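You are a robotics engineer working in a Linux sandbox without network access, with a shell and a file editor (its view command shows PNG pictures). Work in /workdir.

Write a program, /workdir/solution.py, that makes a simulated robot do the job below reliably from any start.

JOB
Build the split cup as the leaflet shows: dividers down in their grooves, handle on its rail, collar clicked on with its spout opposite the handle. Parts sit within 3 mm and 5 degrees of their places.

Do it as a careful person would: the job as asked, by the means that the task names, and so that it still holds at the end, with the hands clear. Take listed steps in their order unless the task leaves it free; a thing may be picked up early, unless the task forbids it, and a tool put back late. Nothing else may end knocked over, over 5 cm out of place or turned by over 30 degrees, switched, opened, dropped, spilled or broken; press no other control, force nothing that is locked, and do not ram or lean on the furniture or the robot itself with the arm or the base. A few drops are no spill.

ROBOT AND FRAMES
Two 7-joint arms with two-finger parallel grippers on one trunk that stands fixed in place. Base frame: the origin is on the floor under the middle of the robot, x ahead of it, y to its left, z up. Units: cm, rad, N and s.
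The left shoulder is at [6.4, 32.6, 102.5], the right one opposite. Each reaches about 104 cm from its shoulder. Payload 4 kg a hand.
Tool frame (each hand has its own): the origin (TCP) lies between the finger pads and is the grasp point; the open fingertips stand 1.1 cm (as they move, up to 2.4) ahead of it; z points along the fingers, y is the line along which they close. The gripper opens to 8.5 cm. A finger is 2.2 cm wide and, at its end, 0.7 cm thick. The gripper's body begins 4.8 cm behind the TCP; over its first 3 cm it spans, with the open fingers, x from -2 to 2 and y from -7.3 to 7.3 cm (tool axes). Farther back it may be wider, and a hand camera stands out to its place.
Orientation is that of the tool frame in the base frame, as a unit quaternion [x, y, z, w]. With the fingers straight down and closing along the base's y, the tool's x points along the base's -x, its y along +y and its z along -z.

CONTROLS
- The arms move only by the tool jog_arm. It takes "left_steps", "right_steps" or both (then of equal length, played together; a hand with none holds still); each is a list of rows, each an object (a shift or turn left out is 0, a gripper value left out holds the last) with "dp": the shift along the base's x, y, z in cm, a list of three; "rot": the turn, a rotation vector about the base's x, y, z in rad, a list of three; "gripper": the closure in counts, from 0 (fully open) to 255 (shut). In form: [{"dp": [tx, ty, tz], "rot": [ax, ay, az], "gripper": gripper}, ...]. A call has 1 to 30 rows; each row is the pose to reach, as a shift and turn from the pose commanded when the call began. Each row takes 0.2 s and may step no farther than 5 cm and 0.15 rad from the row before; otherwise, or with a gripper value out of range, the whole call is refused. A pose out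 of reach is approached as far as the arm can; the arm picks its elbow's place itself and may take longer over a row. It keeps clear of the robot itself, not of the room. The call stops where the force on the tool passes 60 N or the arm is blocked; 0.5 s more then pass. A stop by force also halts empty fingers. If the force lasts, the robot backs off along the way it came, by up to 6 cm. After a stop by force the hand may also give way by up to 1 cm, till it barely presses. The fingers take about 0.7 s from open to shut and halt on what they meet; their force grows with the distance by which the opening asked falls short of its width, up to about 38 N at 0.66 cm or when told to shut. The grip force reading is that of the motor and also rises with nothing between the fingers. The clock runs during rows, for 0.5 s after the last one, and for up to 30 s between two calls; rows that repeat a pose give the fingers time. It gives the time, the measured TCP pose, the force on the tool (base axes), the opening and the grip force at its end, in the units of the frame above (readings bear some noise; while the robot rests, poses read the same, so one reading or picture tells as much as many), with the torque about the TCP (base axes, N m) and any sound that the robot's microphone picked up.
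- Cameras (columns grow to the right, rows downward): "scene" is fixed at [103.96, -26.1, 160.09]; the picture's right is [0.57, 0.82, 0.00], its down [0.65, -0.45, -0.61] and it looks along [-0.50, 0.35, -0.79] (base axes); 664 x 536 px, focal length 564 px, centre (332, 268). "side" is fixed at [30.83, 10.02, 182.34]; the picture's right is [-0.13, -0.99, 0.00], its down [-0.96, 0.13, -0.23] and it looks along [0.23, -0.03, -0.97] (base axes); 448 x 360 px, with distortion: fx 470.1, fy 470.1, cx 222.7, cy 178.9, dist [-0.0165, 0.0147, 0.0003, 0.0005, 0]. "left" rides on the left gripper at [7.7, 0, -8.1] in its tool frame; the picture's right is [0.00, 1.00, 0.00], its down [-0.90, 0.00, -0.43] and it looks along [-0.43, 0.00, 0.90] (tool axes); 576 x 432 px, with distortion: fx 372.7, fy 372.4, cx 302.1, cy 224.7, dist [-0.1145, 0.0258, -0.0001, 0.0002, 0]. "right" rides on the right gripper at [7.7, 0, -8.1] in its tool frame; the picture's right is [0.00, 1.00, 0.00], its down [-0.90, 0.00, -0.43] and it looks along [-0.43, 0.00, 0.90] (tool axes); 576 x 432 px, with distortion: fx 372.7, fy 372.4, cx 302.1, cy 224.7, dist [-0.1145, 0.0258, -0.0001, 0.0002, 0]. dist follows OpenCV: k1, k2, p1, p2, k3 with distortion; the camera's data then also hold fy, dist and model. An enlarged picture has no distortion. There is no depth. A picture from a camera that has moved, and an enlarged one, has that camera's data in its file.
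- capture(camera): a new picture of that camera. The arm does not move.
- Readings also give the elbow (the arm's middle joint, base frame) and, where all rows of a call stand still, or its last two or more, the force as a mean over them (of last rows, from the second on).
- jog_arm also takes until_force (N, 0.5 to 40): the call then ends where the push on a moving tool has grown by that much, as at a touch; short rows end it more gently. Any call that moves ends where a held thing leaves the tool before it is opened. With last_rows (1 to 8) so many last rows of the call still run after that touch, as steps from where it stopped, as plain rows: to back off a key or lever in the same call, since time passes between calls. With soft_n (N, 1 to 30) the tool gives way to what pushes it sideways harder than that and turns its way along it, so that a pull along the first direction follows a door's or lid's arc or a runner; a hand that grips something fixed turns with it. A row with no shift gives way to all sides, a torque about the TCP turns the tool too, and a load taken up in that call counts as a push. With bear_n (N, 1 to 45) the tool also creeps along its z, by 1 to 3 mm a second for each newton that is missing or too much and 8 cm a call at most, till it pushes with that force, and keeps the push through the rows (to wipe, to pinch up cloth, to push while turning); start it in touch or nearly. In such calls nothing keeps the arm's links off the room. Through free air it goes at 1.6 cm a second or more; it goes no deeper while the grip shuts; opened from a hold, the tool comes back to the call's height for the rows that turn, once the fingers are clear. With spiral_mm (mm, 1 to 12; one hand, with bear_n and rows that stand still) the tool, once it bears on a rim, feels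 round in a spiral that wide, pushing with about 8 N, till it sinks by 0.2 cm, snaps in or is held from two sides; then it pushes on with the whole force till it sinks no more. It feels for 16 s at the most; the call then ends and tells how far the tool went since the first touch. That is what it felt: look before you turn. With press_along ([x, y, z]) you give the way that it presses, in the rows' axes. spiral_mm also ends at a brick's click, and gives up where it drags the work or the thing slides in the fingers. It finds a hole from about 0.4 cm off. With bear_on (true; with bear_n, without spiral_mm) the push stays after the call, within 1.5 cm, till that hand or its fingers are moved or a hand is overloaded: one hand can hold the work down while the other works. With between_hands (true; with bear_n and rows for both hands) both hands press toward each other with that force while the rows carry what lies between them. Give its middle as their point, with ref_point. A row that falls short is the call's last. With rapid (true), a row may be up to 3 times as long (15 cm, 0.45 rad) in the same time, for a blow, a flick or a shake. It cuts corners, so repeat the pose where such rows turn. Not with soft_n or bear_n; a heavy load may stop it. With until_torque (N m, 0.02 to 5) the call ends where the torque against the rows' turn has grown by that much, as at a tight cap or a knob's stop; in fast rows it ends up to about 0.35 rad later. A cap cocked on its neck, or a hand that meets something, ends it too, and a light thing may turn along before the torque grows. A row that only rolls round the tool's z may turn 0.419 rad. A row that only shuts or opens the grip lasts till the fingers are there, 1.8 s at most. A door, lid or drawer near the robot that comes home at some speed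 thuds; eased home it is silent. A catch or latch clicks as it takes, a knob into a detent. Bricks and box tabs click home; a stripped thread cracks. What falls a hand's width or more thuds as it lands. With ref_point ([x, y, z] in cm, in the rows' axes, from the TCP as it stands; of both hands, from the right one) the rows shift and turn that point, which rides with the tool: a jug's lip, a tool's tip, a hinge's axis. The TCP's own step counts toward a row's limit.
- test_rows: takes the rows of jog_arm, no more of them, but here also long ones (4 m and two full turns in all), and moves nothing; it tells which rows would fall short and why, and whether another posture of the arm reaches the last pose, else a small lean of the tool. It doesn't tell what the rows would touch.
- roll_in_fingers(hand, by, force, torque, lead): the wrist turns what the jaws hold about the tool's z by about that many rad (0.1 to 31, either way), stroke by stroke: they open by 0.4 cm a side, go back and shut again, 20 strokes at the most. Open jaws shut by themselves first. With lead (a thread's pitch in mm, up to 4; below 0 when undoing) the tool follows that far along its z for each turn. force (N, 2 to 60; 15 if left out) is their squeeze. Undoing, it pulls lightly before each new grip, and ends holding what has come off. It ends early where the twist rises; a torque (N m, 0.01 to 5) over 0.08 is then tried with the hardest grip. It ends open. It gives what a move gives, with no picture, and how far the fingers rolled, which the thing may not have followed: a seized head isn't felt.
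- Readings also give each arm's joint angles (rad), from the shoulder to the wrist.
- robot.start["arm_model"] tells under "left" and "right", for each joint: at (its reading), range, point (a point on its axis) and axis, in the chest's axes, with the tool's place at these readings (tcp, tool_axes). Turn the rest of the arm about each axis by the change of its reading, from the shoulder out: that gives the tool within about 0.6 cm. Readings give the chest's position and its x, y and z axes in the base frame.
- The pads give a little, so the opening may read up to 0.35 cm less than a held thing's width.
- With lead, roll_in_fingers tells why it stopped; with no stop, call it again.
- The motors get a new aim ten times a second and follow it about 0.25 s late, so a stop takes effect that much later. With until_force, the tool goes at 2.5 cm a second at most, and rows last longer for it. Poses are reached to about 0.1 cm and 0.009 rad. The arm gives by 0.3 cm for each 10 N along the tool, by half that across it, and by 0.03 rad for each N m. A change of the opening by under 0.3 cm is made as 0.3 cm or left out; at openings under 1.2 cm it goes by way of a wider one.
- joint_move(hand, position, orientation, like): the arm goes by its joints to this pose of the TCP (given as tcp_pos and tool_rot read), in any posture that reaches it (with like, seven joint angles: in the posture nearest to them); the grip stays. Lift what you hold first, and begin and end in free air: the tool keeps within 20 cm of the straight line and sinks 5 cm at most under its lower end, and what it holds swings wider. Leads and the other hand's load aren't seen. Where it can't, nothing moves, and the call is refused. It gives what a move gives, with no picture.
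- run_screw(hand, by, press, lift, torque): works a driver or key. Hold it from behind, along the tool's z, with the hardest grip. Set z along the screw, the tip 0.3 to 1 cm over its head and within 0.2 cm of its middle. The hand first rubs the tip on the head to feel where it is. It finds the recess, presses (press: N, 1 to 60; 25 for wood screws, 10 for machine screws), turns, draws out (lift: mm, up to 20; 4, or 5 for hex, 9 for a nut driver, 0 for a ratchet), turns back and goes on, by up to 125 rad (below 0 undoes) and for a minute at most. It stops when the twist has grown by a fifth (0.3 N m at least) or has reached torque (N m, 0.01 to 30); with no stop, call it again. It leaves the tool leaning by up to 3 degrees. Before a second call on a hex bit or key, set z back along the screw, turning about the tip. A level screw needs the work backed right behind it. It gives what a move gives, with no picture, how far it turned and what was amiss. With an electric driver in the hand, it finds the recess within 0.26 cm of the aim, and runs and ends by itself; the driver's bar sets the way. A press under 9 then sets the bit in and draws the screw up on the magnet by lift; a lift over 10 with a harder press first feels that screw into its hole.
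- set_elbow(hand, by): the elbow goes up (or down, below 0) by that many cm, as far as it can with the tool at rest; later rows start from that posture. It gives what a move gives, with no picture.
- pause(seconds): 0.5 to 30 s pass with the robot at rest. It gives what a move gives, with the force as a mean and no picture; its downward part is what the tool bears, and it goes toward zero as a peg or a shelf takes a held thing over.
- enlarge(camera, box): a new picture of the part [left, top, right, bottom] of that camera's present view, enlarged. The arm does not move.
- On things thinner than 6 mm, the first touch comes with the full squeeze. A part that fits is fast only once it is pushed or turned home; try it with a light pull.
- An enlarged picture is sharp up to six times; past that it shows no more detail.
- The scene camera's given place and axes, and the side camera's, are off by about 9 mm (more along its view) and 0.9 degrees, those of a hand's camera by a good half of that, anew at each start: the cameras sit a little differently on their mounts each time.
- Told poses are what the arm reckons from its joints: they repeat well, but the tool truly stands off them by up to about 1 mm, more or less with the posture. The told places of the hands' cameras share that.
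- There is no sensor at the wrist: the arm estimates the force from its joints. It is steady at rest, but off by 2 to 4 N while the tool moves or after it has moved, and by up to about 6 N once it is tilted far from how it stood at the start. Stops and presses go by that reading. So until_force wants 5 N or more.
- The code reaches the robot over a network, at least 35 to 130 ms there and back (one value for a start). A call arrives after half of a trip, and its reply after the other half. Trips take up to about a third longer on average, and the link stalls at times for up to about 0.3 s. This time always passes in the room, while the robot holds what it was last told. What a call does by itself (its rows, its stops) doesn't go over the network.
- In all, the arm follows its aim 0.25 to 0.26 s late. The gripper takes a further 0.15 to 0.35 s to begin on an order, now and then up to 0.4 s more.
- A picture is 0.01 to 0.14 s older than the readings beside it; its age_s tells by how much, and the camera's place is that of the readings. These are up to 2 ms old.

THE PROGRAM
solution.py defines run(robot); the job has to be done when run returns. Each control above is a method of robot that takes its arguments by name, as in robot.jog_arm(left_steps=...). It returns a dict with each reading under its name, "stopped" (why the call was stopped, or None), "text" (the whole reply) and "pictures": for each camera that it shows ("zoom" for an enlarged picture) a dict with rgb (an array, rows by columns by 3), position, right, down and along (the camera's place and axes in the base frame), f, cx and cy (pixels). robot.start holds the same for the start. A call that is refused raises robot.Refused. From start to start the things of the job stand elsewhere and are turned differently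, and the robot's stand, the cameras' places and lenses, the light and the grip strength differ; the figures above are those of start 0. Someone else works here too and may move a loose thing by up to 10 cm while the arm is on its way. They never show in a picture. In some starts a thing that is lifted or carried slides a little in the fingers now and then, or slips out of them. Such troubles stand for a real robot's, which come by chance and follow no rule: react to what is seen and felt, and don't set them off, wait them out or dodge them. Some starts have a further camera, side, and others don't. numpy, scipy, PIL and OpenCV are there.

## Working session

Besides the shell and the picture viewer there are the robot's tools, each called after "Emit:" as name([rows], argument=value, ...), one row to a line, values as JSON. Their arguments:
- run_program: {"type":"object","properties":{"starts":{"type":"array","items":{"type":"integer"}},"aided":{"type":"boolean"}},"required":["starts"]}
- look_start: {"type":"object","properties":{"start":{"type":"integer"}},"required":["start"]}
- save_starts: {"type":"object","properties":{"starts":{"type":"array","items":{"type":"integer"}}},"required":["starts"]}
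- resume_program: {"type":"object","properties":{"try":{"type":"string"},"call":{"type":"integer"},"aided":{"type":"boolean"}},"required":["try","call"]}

Start 0 reads:
t: 0.0
left_tcp_pos: [45.96, 29.04, 109.84]
left_tool_rot: [0.0, 1.0, 0.0, 0.001]
left_wrist_force: [0.0, 0.0, 0.0]
left_wrist_torque: [0.0, 0.0, 0.0]
left_finger_gap: 8.52
left_gripper_force: 0.1
left_joint angles: [2.306, -0.644, 1.487, 1.478, 0.648, 1.693, 2.395]
left_elbow: [23.4, 50.61, 136.5]
right_tcp_pos: [45.21, -8.45, 111.8]
right_tool_rot: [0.0, 1.0, 0.0, 0.0]
right_wrist_force: [0.0, 0.0, 0.0]
right_wrist_torque: [0.0, 0.0, 0.0]
right_finger_gap: 8.52
right_gripper_force: 0.1
right_joint angles: [0.372, 0.379, -0.3, 1.173, 0.11, 1.604, 2.494]
right_elbow: [20.51, -27.9, 141.61]
chest position: [-0.01, -0.01, 102.48]
chest axes: [[1.0, -0.0002, 0.0], [0.0002, 1.0, 0.0], [0.0, 0.0, 1.0]]
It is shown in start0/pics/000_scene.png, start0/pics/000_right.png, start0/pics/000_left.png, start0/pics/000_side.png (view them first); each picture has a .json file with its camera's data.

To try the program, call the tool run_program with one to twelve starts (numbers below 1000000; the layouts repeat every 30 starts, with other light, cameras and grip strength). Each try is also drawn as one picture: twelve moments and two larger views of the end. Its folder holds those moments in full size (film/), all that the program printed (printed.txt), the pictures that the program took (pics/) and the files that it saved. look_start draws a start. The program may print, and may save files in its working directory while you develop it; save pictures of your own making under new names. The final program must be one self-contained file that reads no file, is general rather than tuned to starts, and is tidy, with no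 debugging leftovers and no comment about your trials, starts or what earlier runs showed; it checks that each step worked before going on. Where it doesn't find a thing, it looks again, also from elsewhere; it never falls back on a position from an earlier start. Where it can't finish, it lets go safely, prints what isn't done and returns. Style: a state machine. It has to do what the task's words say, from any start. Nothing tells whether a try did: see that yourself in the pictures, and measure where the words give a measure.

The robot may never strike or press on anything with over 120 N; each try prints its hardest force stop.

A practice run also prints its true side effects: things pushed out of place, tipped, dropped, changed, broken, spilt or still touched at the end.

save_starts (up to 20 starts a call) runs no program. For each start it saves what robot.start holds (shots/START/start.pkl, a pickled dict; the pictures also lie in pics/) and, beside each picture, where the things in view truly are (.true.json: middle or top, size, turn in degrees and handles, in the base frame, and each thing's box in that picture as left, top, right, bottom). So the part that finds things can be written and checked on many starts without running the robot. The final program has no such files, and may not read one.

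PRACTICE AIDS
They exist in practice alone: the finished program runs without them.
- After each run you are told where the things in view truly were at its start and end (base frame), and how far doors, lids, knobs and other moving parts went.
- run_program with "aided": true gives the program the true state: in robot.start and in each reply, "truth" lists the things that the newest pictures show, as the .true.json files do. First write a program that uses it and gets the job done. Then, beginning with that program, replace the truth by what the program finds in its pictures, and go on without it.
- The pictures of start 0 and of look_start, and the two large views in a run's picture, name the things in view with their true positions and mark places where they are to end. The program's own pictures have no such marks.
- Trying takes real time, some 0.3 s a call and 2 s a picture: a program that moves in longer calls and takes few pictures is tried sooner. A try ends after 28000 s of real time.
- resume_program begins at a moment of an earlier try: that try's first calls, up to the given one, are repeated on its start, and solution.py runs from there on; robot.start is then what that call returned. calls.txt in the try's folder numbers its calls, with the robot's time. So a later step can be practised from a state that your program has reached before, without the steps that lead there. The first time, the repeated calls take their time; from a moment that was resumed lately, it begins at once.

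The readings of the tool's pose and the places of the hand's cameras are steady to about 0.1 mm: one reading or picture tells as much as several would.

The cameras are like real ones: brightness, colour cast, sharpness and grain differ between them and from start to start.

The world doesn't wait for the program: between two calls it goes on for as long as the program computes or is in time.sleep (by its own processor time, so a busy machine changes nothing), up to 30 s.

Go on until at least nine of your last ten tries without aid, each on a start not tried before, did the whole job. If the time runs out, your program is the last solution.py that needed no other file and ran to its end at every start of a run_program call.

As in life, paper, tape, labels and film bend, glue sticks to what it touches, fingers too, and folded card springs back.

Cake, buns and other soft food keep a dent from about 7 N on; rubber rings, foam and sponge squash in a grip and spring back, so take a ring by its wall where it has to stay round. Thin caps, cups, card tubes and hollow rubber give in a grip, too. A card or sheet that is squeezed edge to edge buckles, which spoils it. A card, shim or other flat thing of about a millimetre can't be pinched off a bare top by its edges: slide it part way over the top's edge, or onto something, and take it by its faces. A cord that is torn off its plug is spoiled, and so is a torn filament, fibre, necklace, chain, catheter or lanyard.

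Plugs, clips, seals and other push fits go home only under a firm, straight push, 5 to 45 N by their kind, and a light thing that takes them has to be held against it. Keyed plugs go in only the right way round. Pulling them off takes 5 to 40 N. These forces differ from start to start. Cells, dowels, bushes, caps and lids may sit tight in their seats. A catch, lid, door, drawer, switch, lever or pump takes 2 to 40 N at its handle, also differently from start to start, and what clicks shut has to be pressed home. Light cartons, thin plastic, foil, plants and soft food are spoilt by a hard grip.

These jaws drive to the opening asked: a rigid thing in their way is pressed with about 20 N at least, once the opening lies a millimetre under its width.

```bash
cd /workdir; ls -laR . | head -60; for f in start0/pics/*.json; do echo $f; cat $f; echo; done
```

```text
.:
total 16
drwxr-xr-x  4 agent agent 4096 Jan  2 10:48 .
drwxr-xr-x 22 root  root  4096 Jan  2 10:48 ..
drwxr-xr-x  2 agent agent 4096 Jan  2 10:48 pics
drwxr-xr-x  3 agent agent 4096 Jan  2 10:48 start0

./pics:
total 8
drwxr-xr-x 2 agent agent 4096 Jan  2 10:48 .
drwxr-xr-x 4 agent agent 4096 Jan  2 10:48 ..

./start0:
total 12
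drwxr-xr-x 3 agent agent 4096 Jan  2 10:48 .
drwxr-xr-x 4 agent agent 4096 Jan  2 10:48 ..
drwxr-xr-x 2 agent agent 4096 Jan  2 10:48 pics

./start0/pics:
total 1380
drwxr-xr-x 2 agent agent   4096 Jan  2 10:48 .
drwxr-xr-x 3 agent agent   4096 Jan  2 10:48 ..
-rw-r--r-- 1 agent agent    272 Jan  1  1970 000_left.json
-rw-r--r-- 1 agent agent 281674 Jan  1  1970 000_left.png
-rw-r--r-- 1 agent agent    273 Jan  1  1970 000_right.json
-rw-r--r-- 1 agent agent 288848 Jan  1  1970 000_right.png
-rw-r--r-- 1 agent agent    196 Jan  1  1970 000_scene.json
-rw-r--r-- 1 agent agent 554951 Jan  1  1970 000_scene.png
-rw-r--r-- 1 agent agent    274 Jan  1  1970 000_side.json
-rw-r--r-- 1 agent agent 257513 Jan  1  1970 000_side.png
start0/pics/000_left.json
{"position": [38.31, 28.95, 117.9], "right": [0.001, 1.0, -0.0001], "down": [0.9022, -0.0008, 0.4313], "along": [0.4313, -0.0006, -0.9022], "f": 372.7, "cx": 302.1, "cy": 224.7, "fy": 372.4, "dist": [-0.1145, 0.0258, -0.0001, 0.0002, 0], "model": "radial", "age_s": 0.044}
start0/pics/000_right.json
{"position": [37.55, -8.47, 119.91], "right": [0.0014, 1.0, 0.0002], "down": [0.9027, -0.0014, 0.4302], "along": [0.4302, -0.0003, -0.9027], "f": 372.7, "cx": 302.1, "cy": 224.7, "fy": 372.4, "dist": [-0.1145, 0.0258, -0.0001, 0.0002, 0], "model": "radial", "age_s": 0.022}
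start0/pics/000_scene.json
{"position": [103.96, -26.1, 160.09], "right": [0.5652, 0.8249, 0.0], "down": [0.6532, -0.4475, -0.6108], "along": [-0.5038, 0.3452, -0.7918], "f": 564.4, "cx": 332.0, "cy": 268.0, "age_s": 0.077}
start0/pics/000_side.json
{"position": [30.83, 10.02, 182.34], "right": [-0.1344, -0.9909, 0.0], "down": [-0.9632, 0.1306, -0.2348], "along": [0.2326, -0.0316, -0.972], "f": 470.1, "cx": 222.7, "cy": 178.9, "fy": 470.1, "dist": [-0.0165, 0.0147, 0.0003, 0.0005, 0], "model": "radial", "age_s": 0.099}
```

View /workdir/start0/pics/000_scene.png

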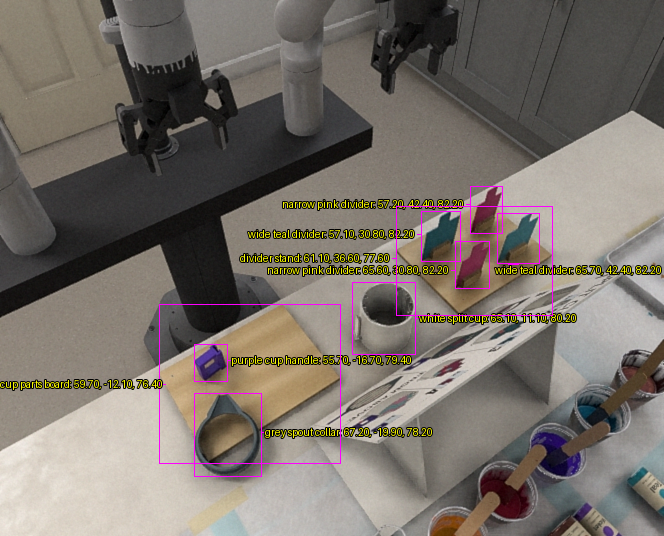

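View /workdir/start0/pics/000_right.png

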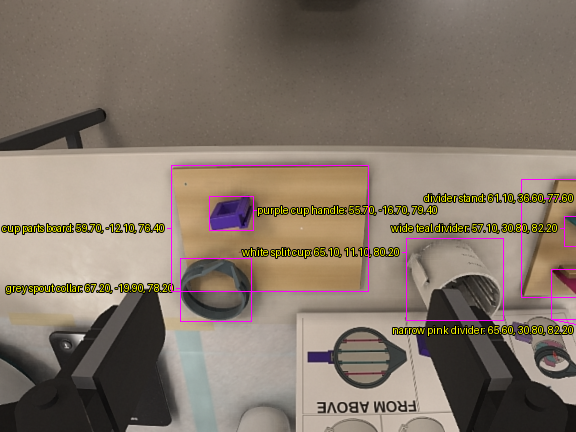

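View /workdir/start0/pics/000_left.png

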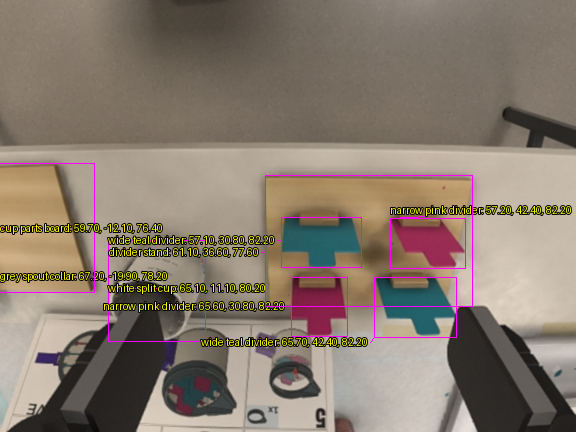

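View /workdir/start0/pics/000_side.png

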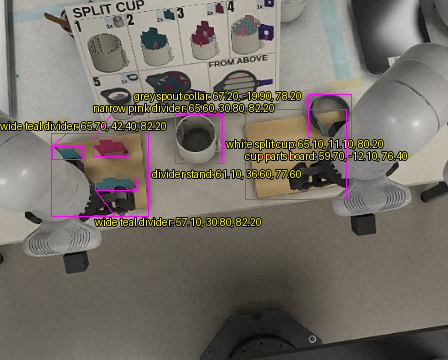

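Emit:
save_starts(starts=[0,1,2,3,4,5,6,7,8,9,10,11,12,13,14])

```text
shots/0: start.pkl, pics/000_scene.true.json, pics/000_right.true.json, pics/000_left.true.json, pics/000_side.true.json
shots/1: start.pkl, pics/000_scene.true.json, pics/000_right.true.json, pics/000_left.true.json, pics/000_side.true.json
shots/2: start.pkl, pics/000_scene.true.json, pics/000_right.true.json, pics/000_left.true.json, pics/000_side.true.json
shots/3: start.pkl, pics/000_scene.true.json, pics/000_right.true.json, pics/000_left.true.json, pics/000_side.true.json
shots/4: start.pkl, pics/000_scene.true.json, pics/000_right.true.json, pics/000_left.true.json, pics/000_side.true.json
shots/5: start.pkl, pics/000_scene.true.json, pics/000_right.true.json, pics/000_left.true.json, pics/000_side.true.json
shots/6: start.pkl, pics/000_scene.true.json, pics/000_right.true.json, pics/000_left.true.json, pics/000_side.true.json
shots/7: start.pkl, pics/000_scene.true.json, pics/000_right.true.json, pics/000_left.true.json, pics/000_side.true.json
shots/8: start.pkl, pics/000_scene.true.json, pics/000_right.true.json, pics/000_left.true.json, pics/000_side.true.json
shots/9: start.pkl, pics/000_scene.true.json, pics/000_right.true.json, pics/000_left.true.json, pics/000_side.true.json
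shots/10: start.pkl, pics/000_scene.true.json, pics/000_right.true.json, pics/000_left.true.json, pics/000_side.true.json
shots/11: start.pkl, pics/000_scene.true.json, pics/000_right.true.json, pics/000_left.true.json, pics/000_side.true.json
shots/12: start.pkl, pics/000_scene.true.json, pics/000_right.true.json, pics/000_left.true.json, pics/000_side.true.json
shots/13: start.pkl, pics/000_scene.true.json, pics/000_right.true.json, pics/000_left.true.json, pics/000_side.true.json
shots/14: start.pkl, pics/000_scene.true.json, pics/000_right.true.json, pics/000_left.true.json, pics/000_side.true.json
```

```bash
cd /workdir; ls -R shots | head -40; cat shots/0/pics/*scene*.true.json; python3 -c "
import pickle
d=pickle.load(open('shots/0/start.pkl','rb'))
for k,v in d.items():
    if k!='pictures': print(k,v)
"; nproc; free -g; python3 -V; pip list 2>/dev/null
```

```text
shots:
0
1
10
11
12
13
14
2
3
4
5
6
7
8
9

shots/0:
pics
start.pkl

shots/0/pics:
000_left.json
000_left.png
000_left.true.json
000_right.json
000_right.png
000_right.true.json
000_scene.json
000_scene.png
000_scene.true.json
000_side.json
000_side.png
000_side.true.json

shots/1:
pics
start.pkl

shots/1/pics:
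{"time_s": 0.0, "things": [{"name": "white split cup", "centre": [65.1, 11.1, 80.2], "size": [10.1, 9.0, 8.5], "yaw": -109.0, "tilt": 0, "foot_top_z": [76.0, 84.5], "box": [352, 282, 415, 354]}, {"name": "narrow pink divider", "centre": [57.2, 42.4, 82.2], "size": [6.2, 0.2, 10.6], "yaw": -90.0, "tilt": 0, "foot_top_z": [76.9, 87.5], "box": [470, 186, 502, 233]}, {"name": "wide teal divider", "centre": [57.1, 30.8, 82.2], "size": [8.0, 0.2, 10.6], "yaw": -90.0, "tilt": 0, "foot_top_z": [76.9, 87.5], "box": [421, 211, 460, 261]}, {"name": "wide teal divider", "centre": [65.7, 42.4, 82.2], "size": [8.0, 0.2, 10.6], "yaw": -90.0, "tilt": 0, "foot_top_z": [76.9, 87.5], "box": [497, 213, 539, 263]}, {"name": "narrow pink divider", "centre": [65.6, 30.8, 82.2], "size": [6.2, 0.2, 10.6], "yaw": -90.0, "tilt": 0, "foot_top_z": [76.9, 87.5], "box": [455, 241, 489, 288]}, {"name": "purple cup handle", "centre": [55.7, -16.7, 79.4], "size": [4.2, 2.1, 5.0], "yaw": -80.0, "tilt": 0, "foot_top_z": [76.9, 81.9], "box": [194, 344, 227, 381]}, {"name": "grey spout collar", "centre": [67.2, -19.9, 78.2], "size": [11.6, 9.7, 2.6], "yaw": -25.0, "tilt": 9, "foot_top_z": [76.0, 80.4], "box": [194, 393, 261, 476]}, {"name": "divider stand", "centre": [61.1, 36.6, 77.6], "size": [24.0, 18.0, 3.3], "yaw": -90.0, "tilt": 0, "foot_top_z": [76.0, 79.3], "box": [396, 206, 552, 315]}, {"name": "cup parts board", "centre": [59.7, -12.1, 76.4], "size": [24.0, 18.0, 0.9], "yaw": -89.0, "tilt": 0, "foot_top_z": [76.0, 76.9], "box": [159, 304, 340, 463]}]}stopped None
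text t: 0.0
left_tcp_pos: [45.96, 29.04, 109.84]
left_tool_rot: [0.0, 1.0, 0.0, 0.001]
left_wrist_force: [0.0, 0.0, 0.0]
left_wrist_torque: [0.0, 0.0, 0.0]
left_finger_gap: 8.52
left_gripper_force: 0.1
left_joint angles: [2.306, -0.644, 1.487, 1.478, 0.648, 1.693, 2.395]
left_elbow: [23.4, 50.61, 136.5]
right_tcp_pos: [45.21, -8.45, 111.8]
right_tool_rot: [0.0, 1.0, 0.0, 0.0]
right_wrist_force: [0.0, 0.0, 0.0]
right_wrist_torque: [0.0, 0.0, 0.0]
right_finger_gap: 8.52
right_gripper_force: 0.1
right_joint angles: [0.372, 0.379, -0.3, 1.173, 0.11, 1.604, 2.494]
right_elbow: [20.51, -27.9, 141.61]
chest position: [-0.01, -0.01, 102.48]
chest axes: [[1.0, -0.0002, 0.0], [0.0002, 1.0, 0.0], [0.0, 0.0, 1.0]]
t 0.0
left_tcp_pos [45.96, 29.04, 109.84]
left_tool_rot [0.0, 1.0, 0.0, 0.001]
left_wrist_force [0.0, 0.0, 0.0]
left_wrist_torque [0.0, 0.0, 0.0]
left_finger_gap 8.52
left_gripper_force 0.1
left_joint angles [2.306, -0.644, 1.487, 1.478, 0.648, 1.693, 2.395]
left_elbow [23.4, 50.61, 136.5]
right_tcp_pos [45.21, -8.45, 111.8]
right_tool_rot [0.0, 1.0, 0.0, 0.0]
right_wrist_force [0.0, 0.0, 0.0]
right_wrist_torque [0.0, 0.0, 0.0]
right_finger_gap 8.52
right_gripper_force 0.1
right_joint angles [0.372, 0.379, -0.3, 1.173, 0.11, 1.604, 2.494]
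right_elbow [20.51, -27.9, 141.61]
chest position [-0.01, -0.01, 102.48]
chest axes [[1.0, -0.0002, 0.0], [0.0002, 1.0, 0.0], [0.0, 0.0, 1.0]]
arm_model {'left': {'at': [2.30558, -0.6435, 1.48737, 1.47864, 0.64717, 1.69332, 2.39477], 'range': [[-3.05433, 3.05433], [-2.19911, 2.19911], [-3.05433, 3.05433], [0.03491, 2.53073], [-3.05433, 3.05433], [-2.04204, 2.04204], [-3.05433, 3.05433]], 'point': [[6.0, 33.0, -12.84], [6.4, 32.64, 0.0], [15.33, 41.58, 16.83], [23.42, 50.6, 34.04], [38.22, 36.22, 37.0], [45.93, 29.07, 38.31], [45.94, 29.05, 21.56]], 'axis': [[0.0, 0.0, -1.0], [0.7419, -0.6705, 0.0], [0.4023, 0.4451, 0.8], [0.5964, 0.5356, -0.5979], [0.7287, -0.6736, 0.1234], [0.6788, 0.7343, 0.0006], [0.0014, -0.0004, -1.0]], 'slides': [False, False, False, False, False, False, False], 'tcp': [45.96, 29.04, 7.36], 'tool_axes': [[-1.0, -0.0007, -0.0014], [-0.0007, 1.0, -0.0004], [0.0014, -0.0004, -1.0]]}, 'right': {'at': [0.37176, 0.37926, -0.30037, 1.17356, 0.10996, 1.60396, 2.49338], 'range': [[-3.05433, 3.05433], [-2.19911, 2.19911], [-3.05433, 3.05433], [0.03491, 2.53073], [-3.05433, 3.05433], [-2.04204, 2.04204], [-3.05433, 3.05433]], 'point': [[6.0, -33.0, -12.84], [6.2, -33.5, 0.0], [13.68, -31.27, 19.54], [20.55, -27.93, 39.16], [36.77, -14.85, 39.92], [45.2, -8.44, 40.27], [45.2, -8.43, 23.53]], 'axis': [[0.0, 0.0, 1.0], [-0.3633, 0.9317, 0.0], [-0.3449, -0.1345, -0.929], [-0.6031, 0.7901, 0.1095], [-0.7967, -0.6035, -0.0333], [-0.6038, 0.7971, -0.0001], [-0.0001, 0.0, 1.0]], 'slides': [False, False, False, False, False, False, False], 'tcp': [45.2, -8.43, 9.32], 'tool_axes': [[-1.0, -0.0001, -0.0001], [-0.0001, 1.0, 0.0], [0.0001, 0.0, -1.0]]}}
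2
               total        used        free      shared  buff/cache   available
Mem:               3           0           3           0           0           3
Swap:              0           0           0
Python 3.13.15
```

Emit:
save_starts(starts=[15,16,17,18,19,20,21,22,23,24,25,26,27,28,29])

```text
shots/15: start.pkl, pics/000_scene.true.json, pics/000_right.true.json, pics/000_left.true.json, pics/000_side.true.json
shots/16: start.pkl, pics/000_scene.true.json, pics/000_right.true.json, pics/000_left.true.json, pics/000_side.true.json
shots/17: start.pkl, pics/000_scene.true.json, pics/000_right.true.json, pics/000_left.true.json, pics/000_side.true.json
shots/18: start.pkl, pics/000_scene.true.json, pics/000_right.true.json, pics/000_left.true.json, pics/000_side.true.json
shots/19: start.pkl, pics/000_scene.true.json, pics/000_right.true.json, pics/000_left.true.json, pics/000_side.true.json
shots/20: start.pkl, pics/000_scene.true.json, pics/000_right.true.json, pics/000_left.true.json, pics/000_side.true.json
shots/21: start.pkl, pics/000_scene.true.json, pics/000_right.true.json, pics/000_left.true.json, pics/000_side.true.json
shots/22: start.pkl, pics/000_scene.true.json, pics/000_right.true.json, pics/000_left.true.json, pics/000_side.true.json
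shots/23: start.pkl, pics/000_scene.true.json, pics/000_right.true.json, pics/000_left.true.json, pics/000_side.true.json
shots/24: start.pkl, pics/000_scene.true.json, pics/000_right.true.json, pics/000_left.true.json, pics/000_side.true.json
shots/25: start.pkl, pics/000_scene.true.json, pics/000_right.true.json, pics/000_left.true.json, pics/000_side.true.json
shots/26: start.pkl, pics/000_scene.true.json, pics/000_right.true.json, pics/000_left.true.json, pics/000_side.true.json
shots/27: start.pkl, pics/000_scene.true.json, pics/000_right.true.json, pics/000_left.true.json, pics/000_side.true.json
shots/28: start.pkl, pics/000_scene.true.json, pics/000_right.true.json, pics/000_left.true.json, pics/000_side.true.json
shots/29: start.pkl, pics/000_scene.true.json, pics/000_right.true.json, pics/000_left.true.json, pics/000_side.true.json
```

```bash
cd /workdir; cat > /tmp/t.py <<'E'
import json,glob,pickle
for s in range(30):
    d=pickle.load(open(f'shots/{s}/start.pkl','rb'))
    th={}
    for f in glob.glob(f'shots/{s}/pics/*.true.json'):
        for t in json.load(open(f))['things']:
            th[(t['name'],tuple(t['centre']))]=t
    print('==',s,list(d['pictures']),d['left_tcp_pos'],d['right_tcp_pos'],d['chest position'], d['pictures']['scene']['position'])
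    for k in sorted(th):
        t=th[k]; print('  ',t['name'][:18].ljust(18),t['centre'],t['size'],t['yaw'],t['tilt'],t['foot_top_z'])
E
python3 /tmp/t.py | head -150; python3 -c "import cv2,scipy,numpy;print(cv2.__version__,scipy.__version__,numpy.__version__)"; python3 -c "import matplotlib"
```

```text
== 0 ['scene', 'right', 'left', 'side'] [45.96, 29.04, 109.84] [45.21, -8.45, 111.8] [-0.01, -0.01, 102.48] [103.96 -26.1  160.09]
   cup parts board    [59.7, -12.1, 76.4] [24.0, 18.0, 0.9] -89.0 0 [76.0, 76.9]
   divider stand      [61.1, 36.6, 77.6] [24.0, 18.0, 3.3] -90.0 0 [76.0, 79.3]
   grey spout collar  [67.2, -19.9, 78.2] [11.6, 9.7, 2.6] -25.0 9 [76.0, 80.4]
   narrow pink divide [57.2, 42.4, 82.2] [6.2, 0.2, 10.6] -90.0 0 [76.9, 87.5]
   narrow pink divide [65.6, 30.8, 82.2] [6.2, 0.2, 10.6] -90.0 0 [76.9, 87.5]
   purple cup handle  [55.7, -16.7, 79.4] [4.2, 2.1, 5.0] -80.0 0 [76.9, 81.9]
   white split cup    [65.1, 11.1, 80.2] [10.1, 9.0, 8.5] -109.0 0 [76.0, 84.5]
   wide teal divider  [57.1, 30.8, 82.2] [8.0, 0.2, 10.6] -90.0 0 [76.9, 87.5]
   wide teal divider  [65.7, 42.4, 82.2] [8.0, 0.2, 10.6] -90.0 0 [76.9, 87.5]
== 1 ['scene', 'right', 'left', 'side'] [53.71, 30.41, 102.88] [43.49, -14.92, 110.84] [0.02, -0.01, 102.47] [104.35  -3.72 167.33]
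   cup parts board    [61.2, -17.3, 76.4] [24.0, 18.0, 0.9] -89.0 0 [76.0, 76.9]
   divider stand      [61.0, 31.9, 77.6] [24.0, 18.0, 3.3] -87.0 0 [76.0, 79.3]
   grey spout collar  [63.2, -25.9, 78.2] [11.6, 9.7, 2.6] 71.0 0 [76.9, 79.5]
   narrow pink divide [56.8, 37.5, 82.2] [6.2, 0.2, 10.6] -87.0 0 [76.9, 87.5]
   narrow pink divide [65.8, 26.3, 82.2] [6.2, 0.2, 10.6] -87.0 0 [76.9, 87.5]
   purple cup handle  [67.8, -6.9, 79.4] [4.2, 2.1, 5.0] -40.0 0 [76.9, 81.9]
   split cup leaflet  [82.5, 7.0, 89.5] [42.0, 19.3, 26.5] -90.0 0 [76.2, 102.7]
   white split cup    [62.2, 8.4, 80.2] [10.1, 9.0, 8.5] 125.0 0 [76.0, 84.5]
   wide teal divider  [57.3, 25.9, 82.2] [8.0, 0.2, 10.6] -87.0 0 [76.9, 87.5]
   wide teal divider  [65.3, 37.9, 82.2] [8.0, 0.2, 10.6] -87.0 0 [76.9, 87.5]
== 2 ['scene', 'right', 'left', 'side'] [48.02, 40.3, 109.65] [47.88, -55.52, 108.74] [-0.01, 0.0, 102.48] [119.62  39.7  161.89]
   divider stand      [65.9, 41.6, 77.6] [24.0, 18.0, 3.3] -87.0 0 [76.0, 79.3]
   grey spout collar  [69.5, -14.0, 78.2] [11.6, 9.7, 2.6] -88.0 0 [76.9, 79.5]
   narrow pink divide [61.6, 47.2, 82.2] [6.2, 0.2, 10.6] -87.0 0 [76.9, 87.5]
   narrow pink divide [70.8, 36.1, 82.2] [6.2, 0.2, 10.6] -87.0 0 [76.9, 87.5]
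   purple cup handle  [58.2, 4.8, 79.4] [4.2, 2.1, 5.0] -134.0 0 [76.9, 81.9]
   white split cup    [71.4, 17.1, 80.2] [10.1, 9.0, 8.5] -87.0 0 [76.0, 84.5]
   wide teal divider  [62.3, 35.6, 82.2] [8.0, 0.2, 10.6] -87.0 0 [76.9, 87.5]
   wide teal divider  [70.1, 47.7, 82.2] [8.0, 0.2, 10.6] -87.0 0 [76.9, 87.5]
== 3 ['scene', 'right', 'left', 'side'] [50.15, 21.04, 105.6] [46.78, -27.7, 105.67] [-0.02, -0.01, 102.48] [ 93.9  -66.87 152.59]
   cup parts board    [66.1, -26.6, 76.4] [24.0, 18.0, 0.9] -94.0 0 [76.0, 76.9]
   divider stand      [65.1, 21.3, 77.6] [24.0, 18.0, 3.3] -91.0 0 [76.0, 79.3]
   grey spout collar  [70.2, -37.2, 78.2] [11.6, 9.7, 2.6] 134.0 0 [76.9, 79.5]
   narrow pink divide [61.2, 27.2, 82.2] [6.2, 0.2, 10.6] -91.0 0 [76.9, 87.5]
   narrow pink divide [69.5, 15.5, 82.2] [6.2, 0.2, 10.6] -91.0 0 [76.9, 87.5]
   purple cup handle  [61.6, -19.1, 79.4] [4.2, 2.1, 5.0] 23.0 0 [76.9, 81.9]
   white split cup    [68.0, -4.8, 80.2] [10.1, 9.0, 8.5] 143.0 0 [76.0, 84.5]
   wide teal divider  [61.0, 15.6, 82.2] [8.0, 0.2, 10.6] -91.0 0 [76.9, 87.5]
   wide teal divider  [69.7, 27.1, 82.2] [8.0, 0.2, 10.6] -91.0 0 [76.9, 87.5]
== 4 ['scene', 'right', 'left', 'side'] [43.28, 32.83, 113.2] [44.06, -13.01, 107.44] [-0.01, 0.0, 102.46] [ 14.1   73.52 140.11]
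   cup parts board    [60.2, -10.2, 76.4] [24.0, 18.0, 0.9] -89.0 0 [76.0, 76.9]
   divider stand      [60.5, 34.1, 77.6] [24.0, 18.0, 3.3] -86.0 0 [76.0, 79.3]
   grey spout collar  [64.0, -19.5, 78.2] [11.6, 9.7, 2.6] 73.0 0 [76.9, 79.5]
   narrow pink divide [56.1, 39.6, 82.2] [6.2, 0.2, 10.6] -86.0 0 [76.9, 87.5]
   narrow pink divide [65.4, 28.6, 82.2] [6.2, 0.2, 10.6] -86.0 0 [76.9, 87.5]
   purple cup handle  [60.0, -4.7, 79.4] [4.2, 2.1, 5.0] 141.0 0 [76.9, 81.9]
   white split cup    [64.5, 11.3, 80.2] [10.1, 9.0, 8.5] -29.0 0 [76.0, 84.5]
   wide teal divider  [56.9, 28.0, 82.2] [8.0, 0.2, 10.6] -86.0 0 [76.9, 87.5]
   wide teal divider  [64.6, 40.2, 82.2] [8.0, 0.2, 10.6] -86.0 0 [76.9, 87.5]
== 5 ['scene', 'right', 'left', 'side'] [31.81, 72.67, 104.73] [45.23, -8.14, 110.34] [-0.01, -0.0, 102.49] [ 19.5   72.25 176.27]
   cup parts board    [72.2, -5.5, 76.4] [24.0, 18.0, 0.9] -90.0 0 [76.0, 76.9]
   grey spout collar  [74.9, -17.7, 78.2] [11.6, 9.7, 2.6] -154.0 10 [75.7, 80.7]
   narrow pink divide [67.7, 45.6, 82.2] [6.2, 0.2, 10.6] -95.0 0 [76.9, 87.5]
   narrow pink divide [75.3, 33.4, 82.2] [6.2, 0.2, 10.6] -95.0 0 [76.9, 87.5]
   purple cup handle  [74.3, 3.9, 79.4] [4.2, 2.1, 5.0] -171.0 0 [76.9, 81.9]
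   white split cup    [75.0, 18.4, 80.2] [10.1, 9.0, 8.5] -112.0 0 [76.0, 84.5]
   wide teal divider  [66.8, 34.0, 82.2] [8.0, 0.2, 10.6] -95.0 0 [76.9, 87.5]
   wide teal divider  [76.2, 44.9, 82.2] [8.0, 0.2, 10.6] -95.0 0 [76.9, 87.5]
== 6 ['scene', 'right', 'left', 'side'] [44.15, 31.7, 109.49] [47.02, -56.96, 103.41] [-0.0, 0.02, 102.48] [101.7  -33.86 175.4 ]
   divider stand      [62.2, 34.5, 77.6] [24.0, 18.0, 3.3] -90.0 0 [76.0, 79.3]
   grey spout collar  [63.5, -12.7, 78.2] [11.6, 9.7, 2.6] 3.0 0 [76.9, 79.5]
4.12.0 1.16.1 2.3.5Traceback (most recent call last):
  File "/tmp/t.py", line 10, in <module>
    t=th[k]; print('  ',t['name'][:18].ljust(18),t['centre'],t['size'],t['yaw'],t['tilt'],t['foot_top_z'])
                                                             ~^^^^^^^^
KeyError: 'size'
Traceback (most recent call last):
  File "<string>", line 1, in <module>
    import matplotlib
ModuleNotFoundError: No module named 'matplotlib'
```

```bash
cd /workdir; cat > /tmp/t.py <<'E'
import json,glob,pickle
for s in range(30):
    d=pickle.load(open(f'shots/{s}/start.pkl','rb'))
    th={}
    for f in glob.glob(f'shots/{s}/pics/*.true.json'):
        for t in json.load(open(f))['things']:
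            th[(t['name'],tuple(t.get('centre',[0])))]=t
    out=[]
    for k in sorted(th):
        t=th[k]
        if 'size' not in t: out.append(str(t)); continue
        if 'divider' in t['name'] and 'stand' not in t['name']: continue
        n={'cup parts board':'B','divider stand':'S','grey spout collar':'K','purple cup handle':'H','white split cup':'C','split cup leaflet':'L'}.get(t['name'],t['name'])
        out.append(f"{n}{t['centre'][0]:.0f},{t['centre'][1]:.0f},{t['centre'][2]:.1f} y{t['yaw']:.0f}"+(f" t{t['tilt']}" if t['tilt'] else ''))
    print(s,len(d['pictures']),[round(x) for x in d['left_tcp_pos']],[round(x) for x in d['right_tcp_pos']],[round(x) for x in d['pictures']['scene']['position']],' | '.join(out))
E
python3 /tmp/t.py
python3 - <<'E'
from PIL import Image
for n,r in enumerate([range(0,12),range(12,24)]):
    W=Image.new('RGB',(4*498,3*402))
    for i,s in enumerate(r):
        W.paste(Image.open(f'/workdir/shots/{s}/pics/000_scene.png').resize((498,402)),((i%4)*498,(i//4)*402))
    W.save(f'/tmp/m{n}.png')
E
```

```text
0 4 [46, 29, 110] [45, -8, 112] [104, -26, 160] B60,-12,76.4 y-89 | S61,37,77.6 y-90 | K67,-20,78.2 y-25 t9 | H56,-17,79.4 y-80 | C65,11,80.2 y-109
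1 4 [54, 30, 103] [43, -15, 111] [104, -4, 167] B61,-17,76.4 y-89 | S61,32,77.6 y-87 | K63,-26,78.2 y71 | H68,-7,79.4 y-40 | L82,7,89.5 y-90 | C62,8,80.2 y125
2 4 [48, 40, 110] [48, -56, 109] [120, 40, 162] S66,42,77.6 y-87 | K70,-14,78.2 y-88 | H58,5,79.4 y-134 | C71,17,80.2 y-87
3 4 [50, 21, 106] [47, -28, 106] [94, -67, 153] B66,-27,76.4 y-94 | S65,21,77.6 y-91 | K70,-37,78.2 y134 | H62,-19,79.4 y23 | C68,-5,80.2 y143
4 4 [43, 33, 113] [44, -13, 107] [14, 74, 140] B60,-10,76.4 y-89 | S60,34,77.6 y-86 | K64,-20,78.2 y73 | H60,-5,79.4 y141 | C64,11,80.2 y-29
5 4 [32, 73, 105] [45, -8, 110] [20, 72, 176] B72,-6,76.4 y-90 | K75,-18,78.2 y-154 t10 | H74,4,79.4 y-171 | C75,18,80.2 y-112
6 4 [44, 32, 109] [47, -57, 103] [102, -34, 175] S62,34,77.6 y-90 | K64,-13,78.2 y3 | {'name': 'kitchen scale tare button', 'centre': [78.9, -45.5, 78.1], 'handles': [[78.9, -45.5, 78.3]], 'moves': 'slides', 'axis': [0.0, 0.0, -1.0], 'now': -0.0, 'shut_open': [0.0, 0.2]} | H60,0,79.4 y-13 | {'name': 'spinner switch', 'centre': [75.8, -66.0, 78.4], 'moves': 'turns', 'axis': [0.0, 1.0, 0.0], 'pivot': [76.1, -66.0, 78.5], 'now': -12.0, 'shut_open': [-12.0, 12.0]} | C64,14,80.2 y-92
7 4 [31, 57, 109] [41, -21, 111] [25, -69, 145] B67,-21,76.4 y-91 | K64,-30,78.2 y-85 | H73,-31,79.4 y93 | C67,0,80.2 y21
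8 4 [40, 24, 112] [45, -60, 108] [6, 110, 210] S66,32,77.6 y-92 | K67,-27,78.2 y-149 | H66,-5,79.4 y86 | C68,11,80.2 y1
9 4 [44, 14, 113] [47, -27, 103] [95, 19, 163] B61,-25,76.4 y-89 | S61,17,77.6 y-92 | K60,-33,78.2 y82 | H56,-17,79.4 y-166 | C63,-4,80.2 y-92
10 4 [44, 13, 110] [43, -18, 106] [97, 19, 164] B56,-26,76.4 y-93 | S56,19,77.6 y-91 | K61,-38,78.1 y-173 t10 | H48,-26,79.4 y-114 | L78,-3,89.5 y-90 | C60,-6,80.2 y180
11 4 [39, 24, 111] [44, -13, 113] [34, 66, 158] B67,-16,76.4 y-90 | S65,34,77.6 y-88 | K68,-23,78.2 y-32 | H62,-8,79.4 y-15 | C66,9,80.2 y59
12 4 [31, 57, 108] [43, -16, 110] [16, 65, 169] B67,-25,76.4 y-91 | K70,-29,78.2 y177 | H70,-43,77.0 y8 t90 | C69,-1,80.2 y142
13 4 [47, 27, 107] [42, -19, 107] [67, -62, 148] B67,-20,76.4 y-90 | S66,26,77.6 y-90 | K63,-26,78.2 y-175 | H59,-9,79.4 y-98 | C70,-0,80.2 y-97
14 4 [43, 34, 108] [45, -8, 108] [78, -37, 163] B56,-13,76.4 y-90 | S56,33,77.6 y-89 | K51,-26,77.9 y88 t9 | H60,-14,79.4 y140 | L78,7,89.5 y-90 | C59,9,80.2 y-62
15 4 [45, 31, 108] [45, -8, 104] [17, 101, 173] B62,-6,76.4 y-91 | S61,40,77.6 y-94 | K59,-14,78.2 y-54 | H54,4,79.4 y-53 | C64,16,80.2 y9
16 4 [41, 21, 112] [44, -15, 108] [4, 79, 172] B62,-20,76.4 y-90 | S61,25,77.6 y-95 | K59,-33,78.1 y63 t12 | H67,-12,79.4 y171 | C62,3,80.2 y-54
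17 4 [44, 32, 107] [44, -13, 107] [123, -19, 194] B66,-17,76.4 y-90 | S66,33,77.6 y-91 | K60,-24,78.2 y169 | H63,-14,79.4 y-157 | C69,8,80.2 y139
18 4 [49, 23, 107] [49, -24, 103] [105, 7, 163] B57,-26,76.4 y-90 | S56,21,77.6 y-84 | K65,-31,78.2 y-1 | H49,-29,79.4 y26 | L78,-3,89.5 y-90 | C56,-3,80.2 y145
19 4 [30, 58, 111] [44, -12, 111] [-8, 68, 150] B60,-20,76.4 y-92 | K65,-32,78.0 y-45 t7 | H69,-5,77.0 y-34 t90 | C63,3,80.2 y-82
20 4 [46, 29, 105] [43, -15, 105] [75, -52, 156] B62,-16,76.4 y-90 | S60,32,77.6 y-88 | K56,-26,78.0 y107 t9 | H54,-7,79.4 y146 | C61,8,80.2 y-179
21 4 [29, 59, 109] [45, -11, 110] [16, 63, 170] B71,-17,76.4 y-85 | K73,-24,78.2 y-90 | H64,-7,79.4 y-118 | C71,5,80.2 y-123
22 4 [48, 43, 103] [37, -5, 110] [21, -64, 166] B67,-6,76.4 y-90 | S67,40,77.6 y-89 | K59,-5,78.2 y-84 | H72,2,79.4 y35 | C68,17,80.2 y-27
23 4 [44, 32, 113] [45, -10, 104] [28, 69, 150] B61,-7,76.4 y-90 | S61,33,77.6 y-87 | K60,-14,78.2 y-150 | H53,-3,79.4 y44 | C63,13,80.2 y-87
24 4 [45, 30, 109] [44, -12, 104] [70, -31, 161] B57,-20,76.4 y-90 | S56,25,77.6 y-87 | K50,-12,78.1 y102 t8 | H64,-14,79.4 y-126 | L78,2,89.5 y-90 | C57,4,80.2 y-104
25 4 [43, 33, 112] [45, -8, 109] [96, -22, 160] B62,-10,76.4 y-89 | S61,40,77.6 y-84 | K55,-16,78.2 y164 | H58,2,79.4 y166 | C64,16,80.2 y37
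26 4 [39, 24, 114] [44, -14, 106] [97, 32, 160] B67,-20,76.4 y-90 | K61,-22,78.2 y1 | H70,-11,79.4 y164 | C70,4,80.2 y103
27 4 [45, 30, 105] [45, -10, 107] [108, 28, 155] B56,-8,76.4 y-87 | S55,37,77.6 y-91 | K60,-15,78.2 y-80 | H56,-1,79.4 y-151 | L78,17,89.5 y-90 | C61,17,80.2 y-179
28 4 [44, 32, 106] [45, -10, 111] [37, 77, 152] B65,-6,76.4 y-87 | S66,39,77.6 y-86 | K68,-18,78.2 y-170 | H71,3,79.4 y159 | C67,16,80.2 y173
29 4 [30, 58, 111] [44, -15, 111] [33, 84, 160] K72,-33,78.1 y-164 t10 | H63,-20,79.4 y76 | C72,4,80.2 y-78
```

View /tmp/m0.png

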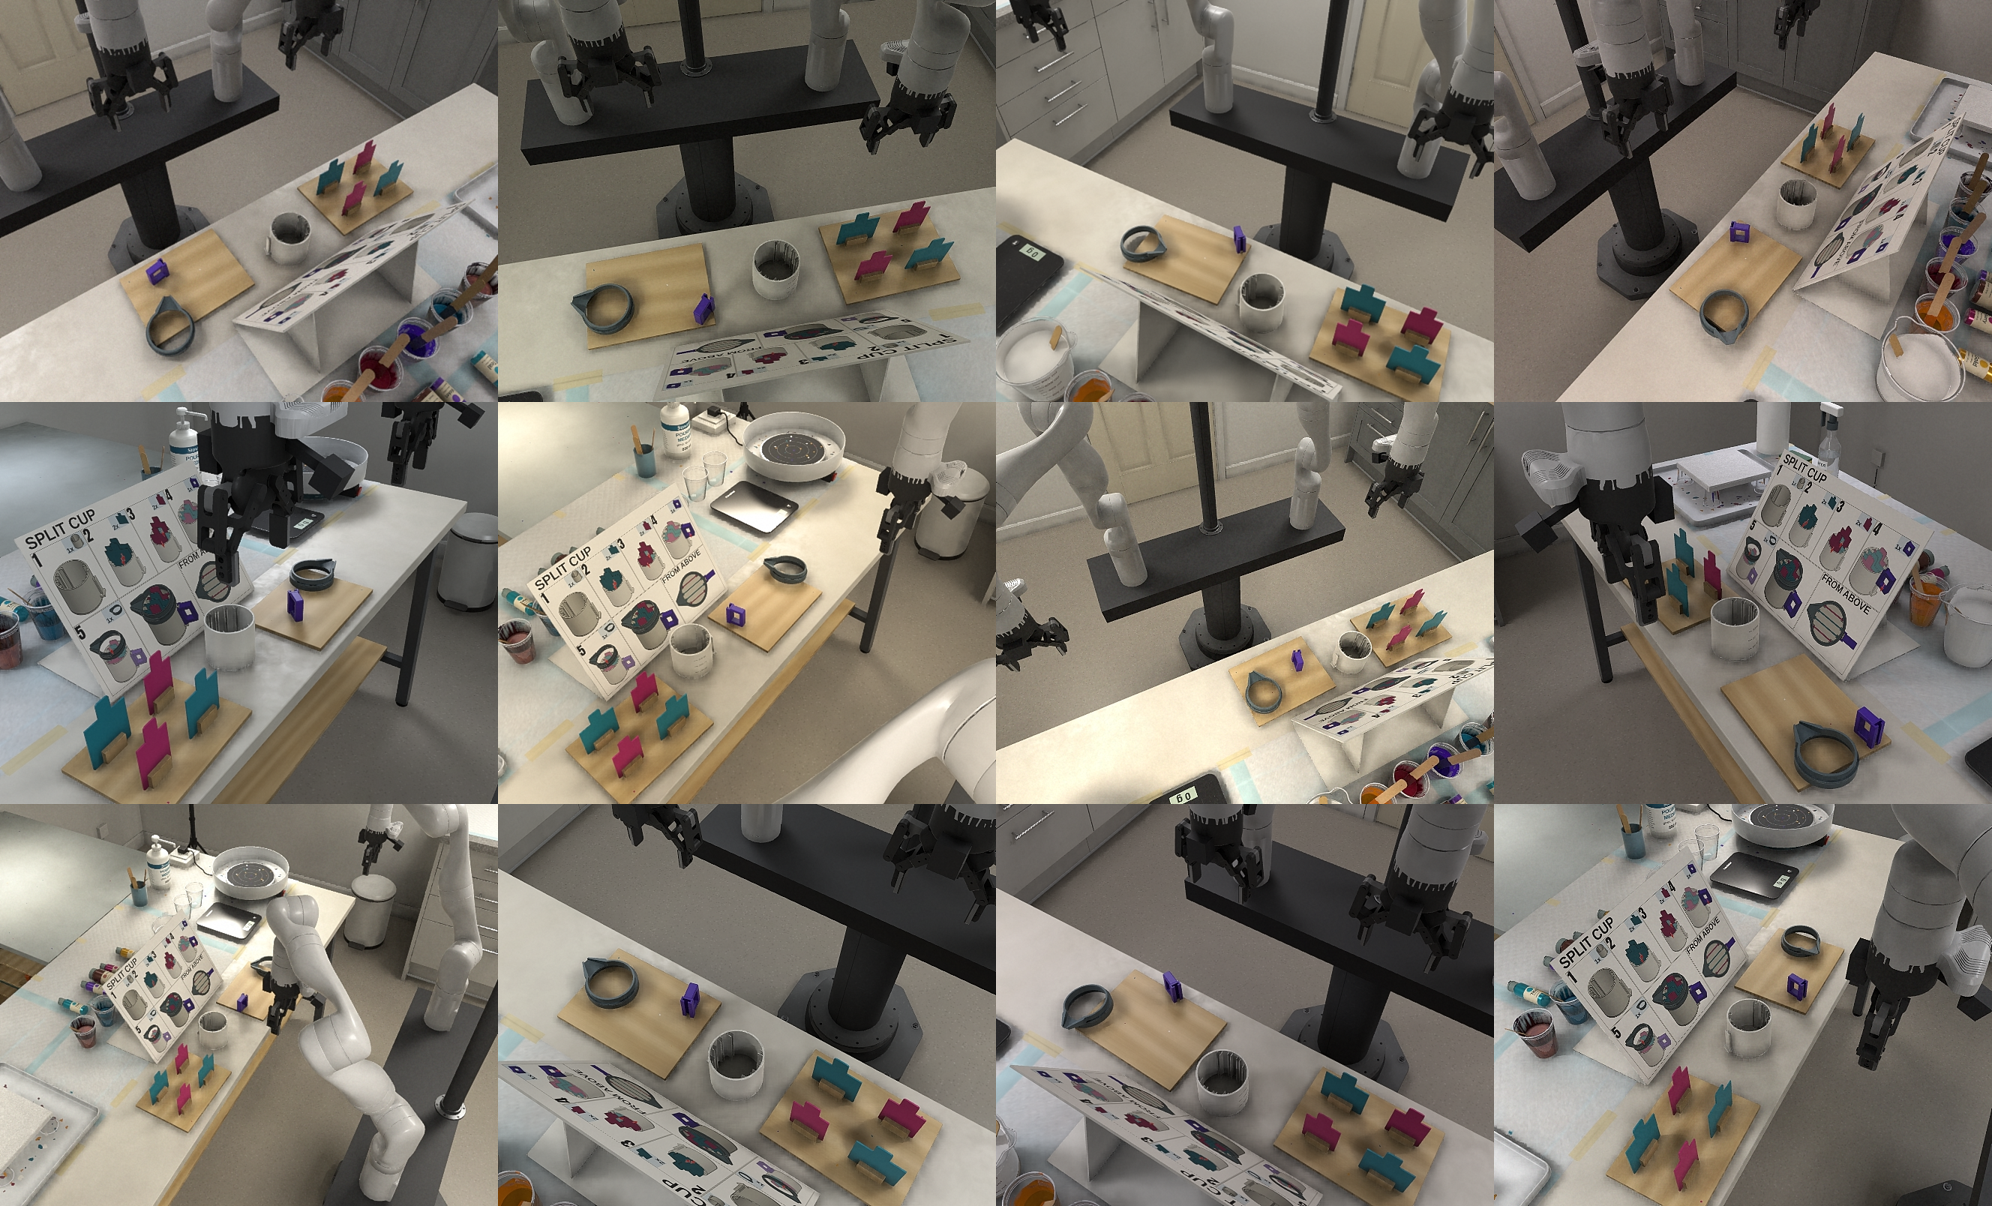

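```bash
mkdir -p /workdir/dev; cd /workdir; cat > dev/base.py <<'E'
import numpy as np, cv2, math, time, pickle
from scipy.spatial.transform import Rotation as Rot

def down(yaw, pitch=0.0):
    """Tool pointing down; camera looks toward heading yaw; pitch swings the fingers toward that heading."""
    R0=np.diag([-1.,1,-1])
    return Rot.from_euler('z',yaw).as_matrix()@Rot.from_euler('y',-pitch).as_matrix()@R0

class Arms:
    def __init__(s,robot):
        s.r=robot; s.last=robot.start
        s.p={h:np.array(robot.start[h+'_tcp_pos'],float) for h in('left','right')}
        s.R={h:Rot.from_quat(robot.start[h+'_tool_rot']).as_matrix() for h in('left','right')}
    def move(s,h,p=None,R=None,g=None,step=4.0,rstep=0.13,**kw):
        p=s.p[h] if p is None else np.array(p,float); R=s.R[h] if R is None else R
        dp=p-s.p[h]; rv=Rot.from_matrix(R@s.R[h].T).as_rotvec()
        n=max(1,int(math.ceil(max(np.linalg.norm(dp)/step,np.linalg.norm(rv)/rstep))))
        calls=int(math.ceil(n/30)); n=int(math.ceil(n/calls))
        for c in range(calls):
            rows=[{'dp':(dp/calls*(i+1)/n).tolist(),'rot':(rv/calls*(i+1)/n).tolist()} for i in range(n)]
            if g is not None: rows[0]['gripper']=g
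            s.last=s.r.jog_arm(**{h+'_steps':rows},**kw)
            if s.last['stopped']:
                print('stopped',s.last['stopped'])
                s.p[h]=np.array(s.last[h+'_tcp_pos']); s.R[h]=Rot.from_quat(s.last[h+'_tool_rot']).as_matrix()
                return s.last
        s.p[h]=p; s.R[h]=R
        return s.last
    def cam_at(s,h,target,dist,R,**kw):
        ax=R@np.array([-0.43,0,0.903]); cp=np.array(target)-ax*dist
        return s.move(h,cp-R@np.array([7.7,0,-8.1]),R,**kw)
E
cat dev/base.py > solution.py; cat >> solution.py <<'E'
def run(robot):
    A=Arms(robot)
    print(robot.start.keys())
    T={t['name']:t for t in robot.start['truth']}
    c=np.array(T['white split cup']['centre'])
    r=A.move('left',A.p['left']+[0,10,3]); print(r['text']); print(r.keys(), r['pictures'].keys())
    A.cam_at('right',[84,c[1]-4,90],38,down(0,math.radians(75)))
    r=robot.capture(camera='right'); print(r['text'])
    r=robot.enlarge(camera='right',box=[60,60,300,240]); print(r['text']); print({k:v for k,v in r['pictures']['zoom'].items() if k!='rgb'}, r['pictures']['zoom']['rgb'].shape)
    robot.enlarge(camera='right',box=[280,60,520,240])
    robot.enlarge(camera='right',box=[60,180,300,360])
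    robot.enlarge(camera='right',box=[280,180,520,360])
    A.cam_at('right',c+[0,0,4],22,down(0,math.radians(25.4)))
    robot.capture(camera='right')
    robot.enlarge(camera='right',box=[160,110,450,330])
    A.cam_at('right',c+[0,0,2],24,down(0,math.radians(0)))
    robot.capture(camera='right')
    robot.enlarge(camera='right',box=[160,110,450,330])
E
```

```text
(no output)
```

Emit:
run_program(starts=[0], aided=true)

```text
start 0: the program ran to its end; ended at 10 s after 13 calls; force stops 0; side effects: none; picture: runs/003_start0/film.png
truly, at the start (base frame, cm): white split cup middle [65.1, 11.1, 80.2], turned -109.0 degrees; narrow pink divider middle [57.2, 42.4, 82.2], turned -90.0 degrees; wide teal divider middle [57.1, 30.8, 82.2], turned -90.0 degrees; wide teal divider middle [65.7, 42.4, 82.2], turned -90.0 degrees; narrow pink divider middle [65.6, 30.8, 82.2], turned -90.0 degrees; purple cup handle middle [55.7, -16.7, 79.4], turned -80.0 degrees; grey spout collar middle [67.2, -19.9, 78.2], turned -25.0 degrees; divider stand middle [61.1, 36.6, 77.6], turned -90.0 degrees; cup parts board middle [59.7, -12.1, 76.4], turned -89.0 degrees
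truly, at the end (base frame, cm): white split cup middle [65.1, 11.1, 80.2], turned -109.0 degrees; narrow pink divider middle [57.2, 42.4, 82.2], turned -90.0 degrees; wide teal divider middle [57.1, 30.8, 82.2], turned -90.0 degrees; wide teal divider middle [65.7, 42.4, 82.2], turned -90.0 degrees; narrow pink divider middle [65.6, 30.8, 82.2], turned -90.0 degrees; purple cup handle middle [55.7, -16.7, 79.4], turned -80.0 degrees; grey spout collar middle [67.2, -19.9, 78.2], turned -25.0 degrees; split cup leaflet middle [82.5, 12.0, 89.5], turned -90.0 degrees; cup parts board middle [59.7, -12.1, 76.4], turned -89.0 degrees; divider stand middle [61.1, 36.6, 77.6], turned -90.0 degrees; berry stir stick middle [97.3, 8.1, 83.1], turned -171.0 degrees; violet stir stick middle [98.3, 17.4, 83.1], turned 161.0 degrees; berry paint cup middle [97.6, 6.1, 80.6], turned -90.0 degrees; violet paint cup middle [97.6, 15.6, 80.6], turned -90.0 degrees; gold stir stick middle [98.1, -1.1, 83.1], turned -173.0 degrees; teal stir stick middle [97.3, 27.4, 83.1], turned 176.0 degrees
dict_keys(['stopped', 'text', 't', 'left_tcp_pos', 'left_tool_rot', 'left_wrist_force', 'left_wrist_torque', 'left_finger_gap', 'left_gripper_force', 'left_joint angles', 'left_elbow', 'right_tcp_pos', 'right_tool_rot', 'right_wrist_force', 'right_wrist_torque', 'right_finger_gap', 'right_gripper_force', 'right_joint angles', 'right_elbow', 'chest position', 'chest axes', 'truth', 'pictures', 'arm_model'])
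t: 1.3
left_tcp_pos: [45.95, 39.13, 112.8]
left_tool_rot: [-0.001, 1.0, -0.002, 0.001]
left_wrist_force: [0.0, -0.9, 0.1]
left_wrist_torque: [-0.09, -0.12, 0.0]
left_finger_gap: 8.52
left_gripper_force: 0.1
left_joint angles: [2.098, -0.691, 1.395, 1.379, 0.705, 1.827, 2.601]
left_elbow: [20.19, 55.2, 135.31]
right_tcp_pos: [45.21, -8.44, 111.8]
right_tool_rot: [0.0, 1.0, 0.0, 0.0]
right_wrist_force: [0.2, 0.7, 0.1]
right_wrist_torque: [0.05, 0.01, 0.02]
right_finger_gap: 8.52
right_gripper_force: 0.0
right_joint angles: [0.372, 0.379, -0.3, 1.173, 0.11, 1.604, 2.494]
right_elbow: [20.51, -27.9, 141.61]
left joints allow a turn about the tool's z of: [0.698, -6.283]
chest position: [-0.01, -0.01, 102.48]
chest axes: [[1.0, 0.0001, 0.0], [-0.0001, 1.0, 0.0], [0.0, 0.0, 1.0]]
dict_keys(['stopped', 'text', 't', 'left_tcp_pos', 'left_tool_rot', 'left_wrist_force', 'left_wrist_torque', 'left_finger_gap', 'left_gripper_force', 'left_joint angles', 'left_elbow', 'right_tcp_pos', 'right_tool_rot', 'right_wrist_force', 'right_wrist_torque', 'right_finger_gap', 'right_gripper_force', 'right_joint angles', 'right_elbow', "left joints allow a turn about the tool's z of", 'chest position', 'chest axes', 'truth', 'pictures']) dict_keys([])
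taken
2.23 times; it has an f, cx and cy of its own
{'position': array([46.69,  7.03, 83.24]), 'right': array([ 2.e-03,  1.e+00, -2.e-04]), 'down': array([-1.796e-01,  5.000e-04,  9.837e-01]), 'along': array([ 0.9837, -0.0019,  0.1796]), 'f': 832.4, 'cx': 580.5, 'cy': 397.1, 'age_s': 0.029} (435, 576, 3)
```

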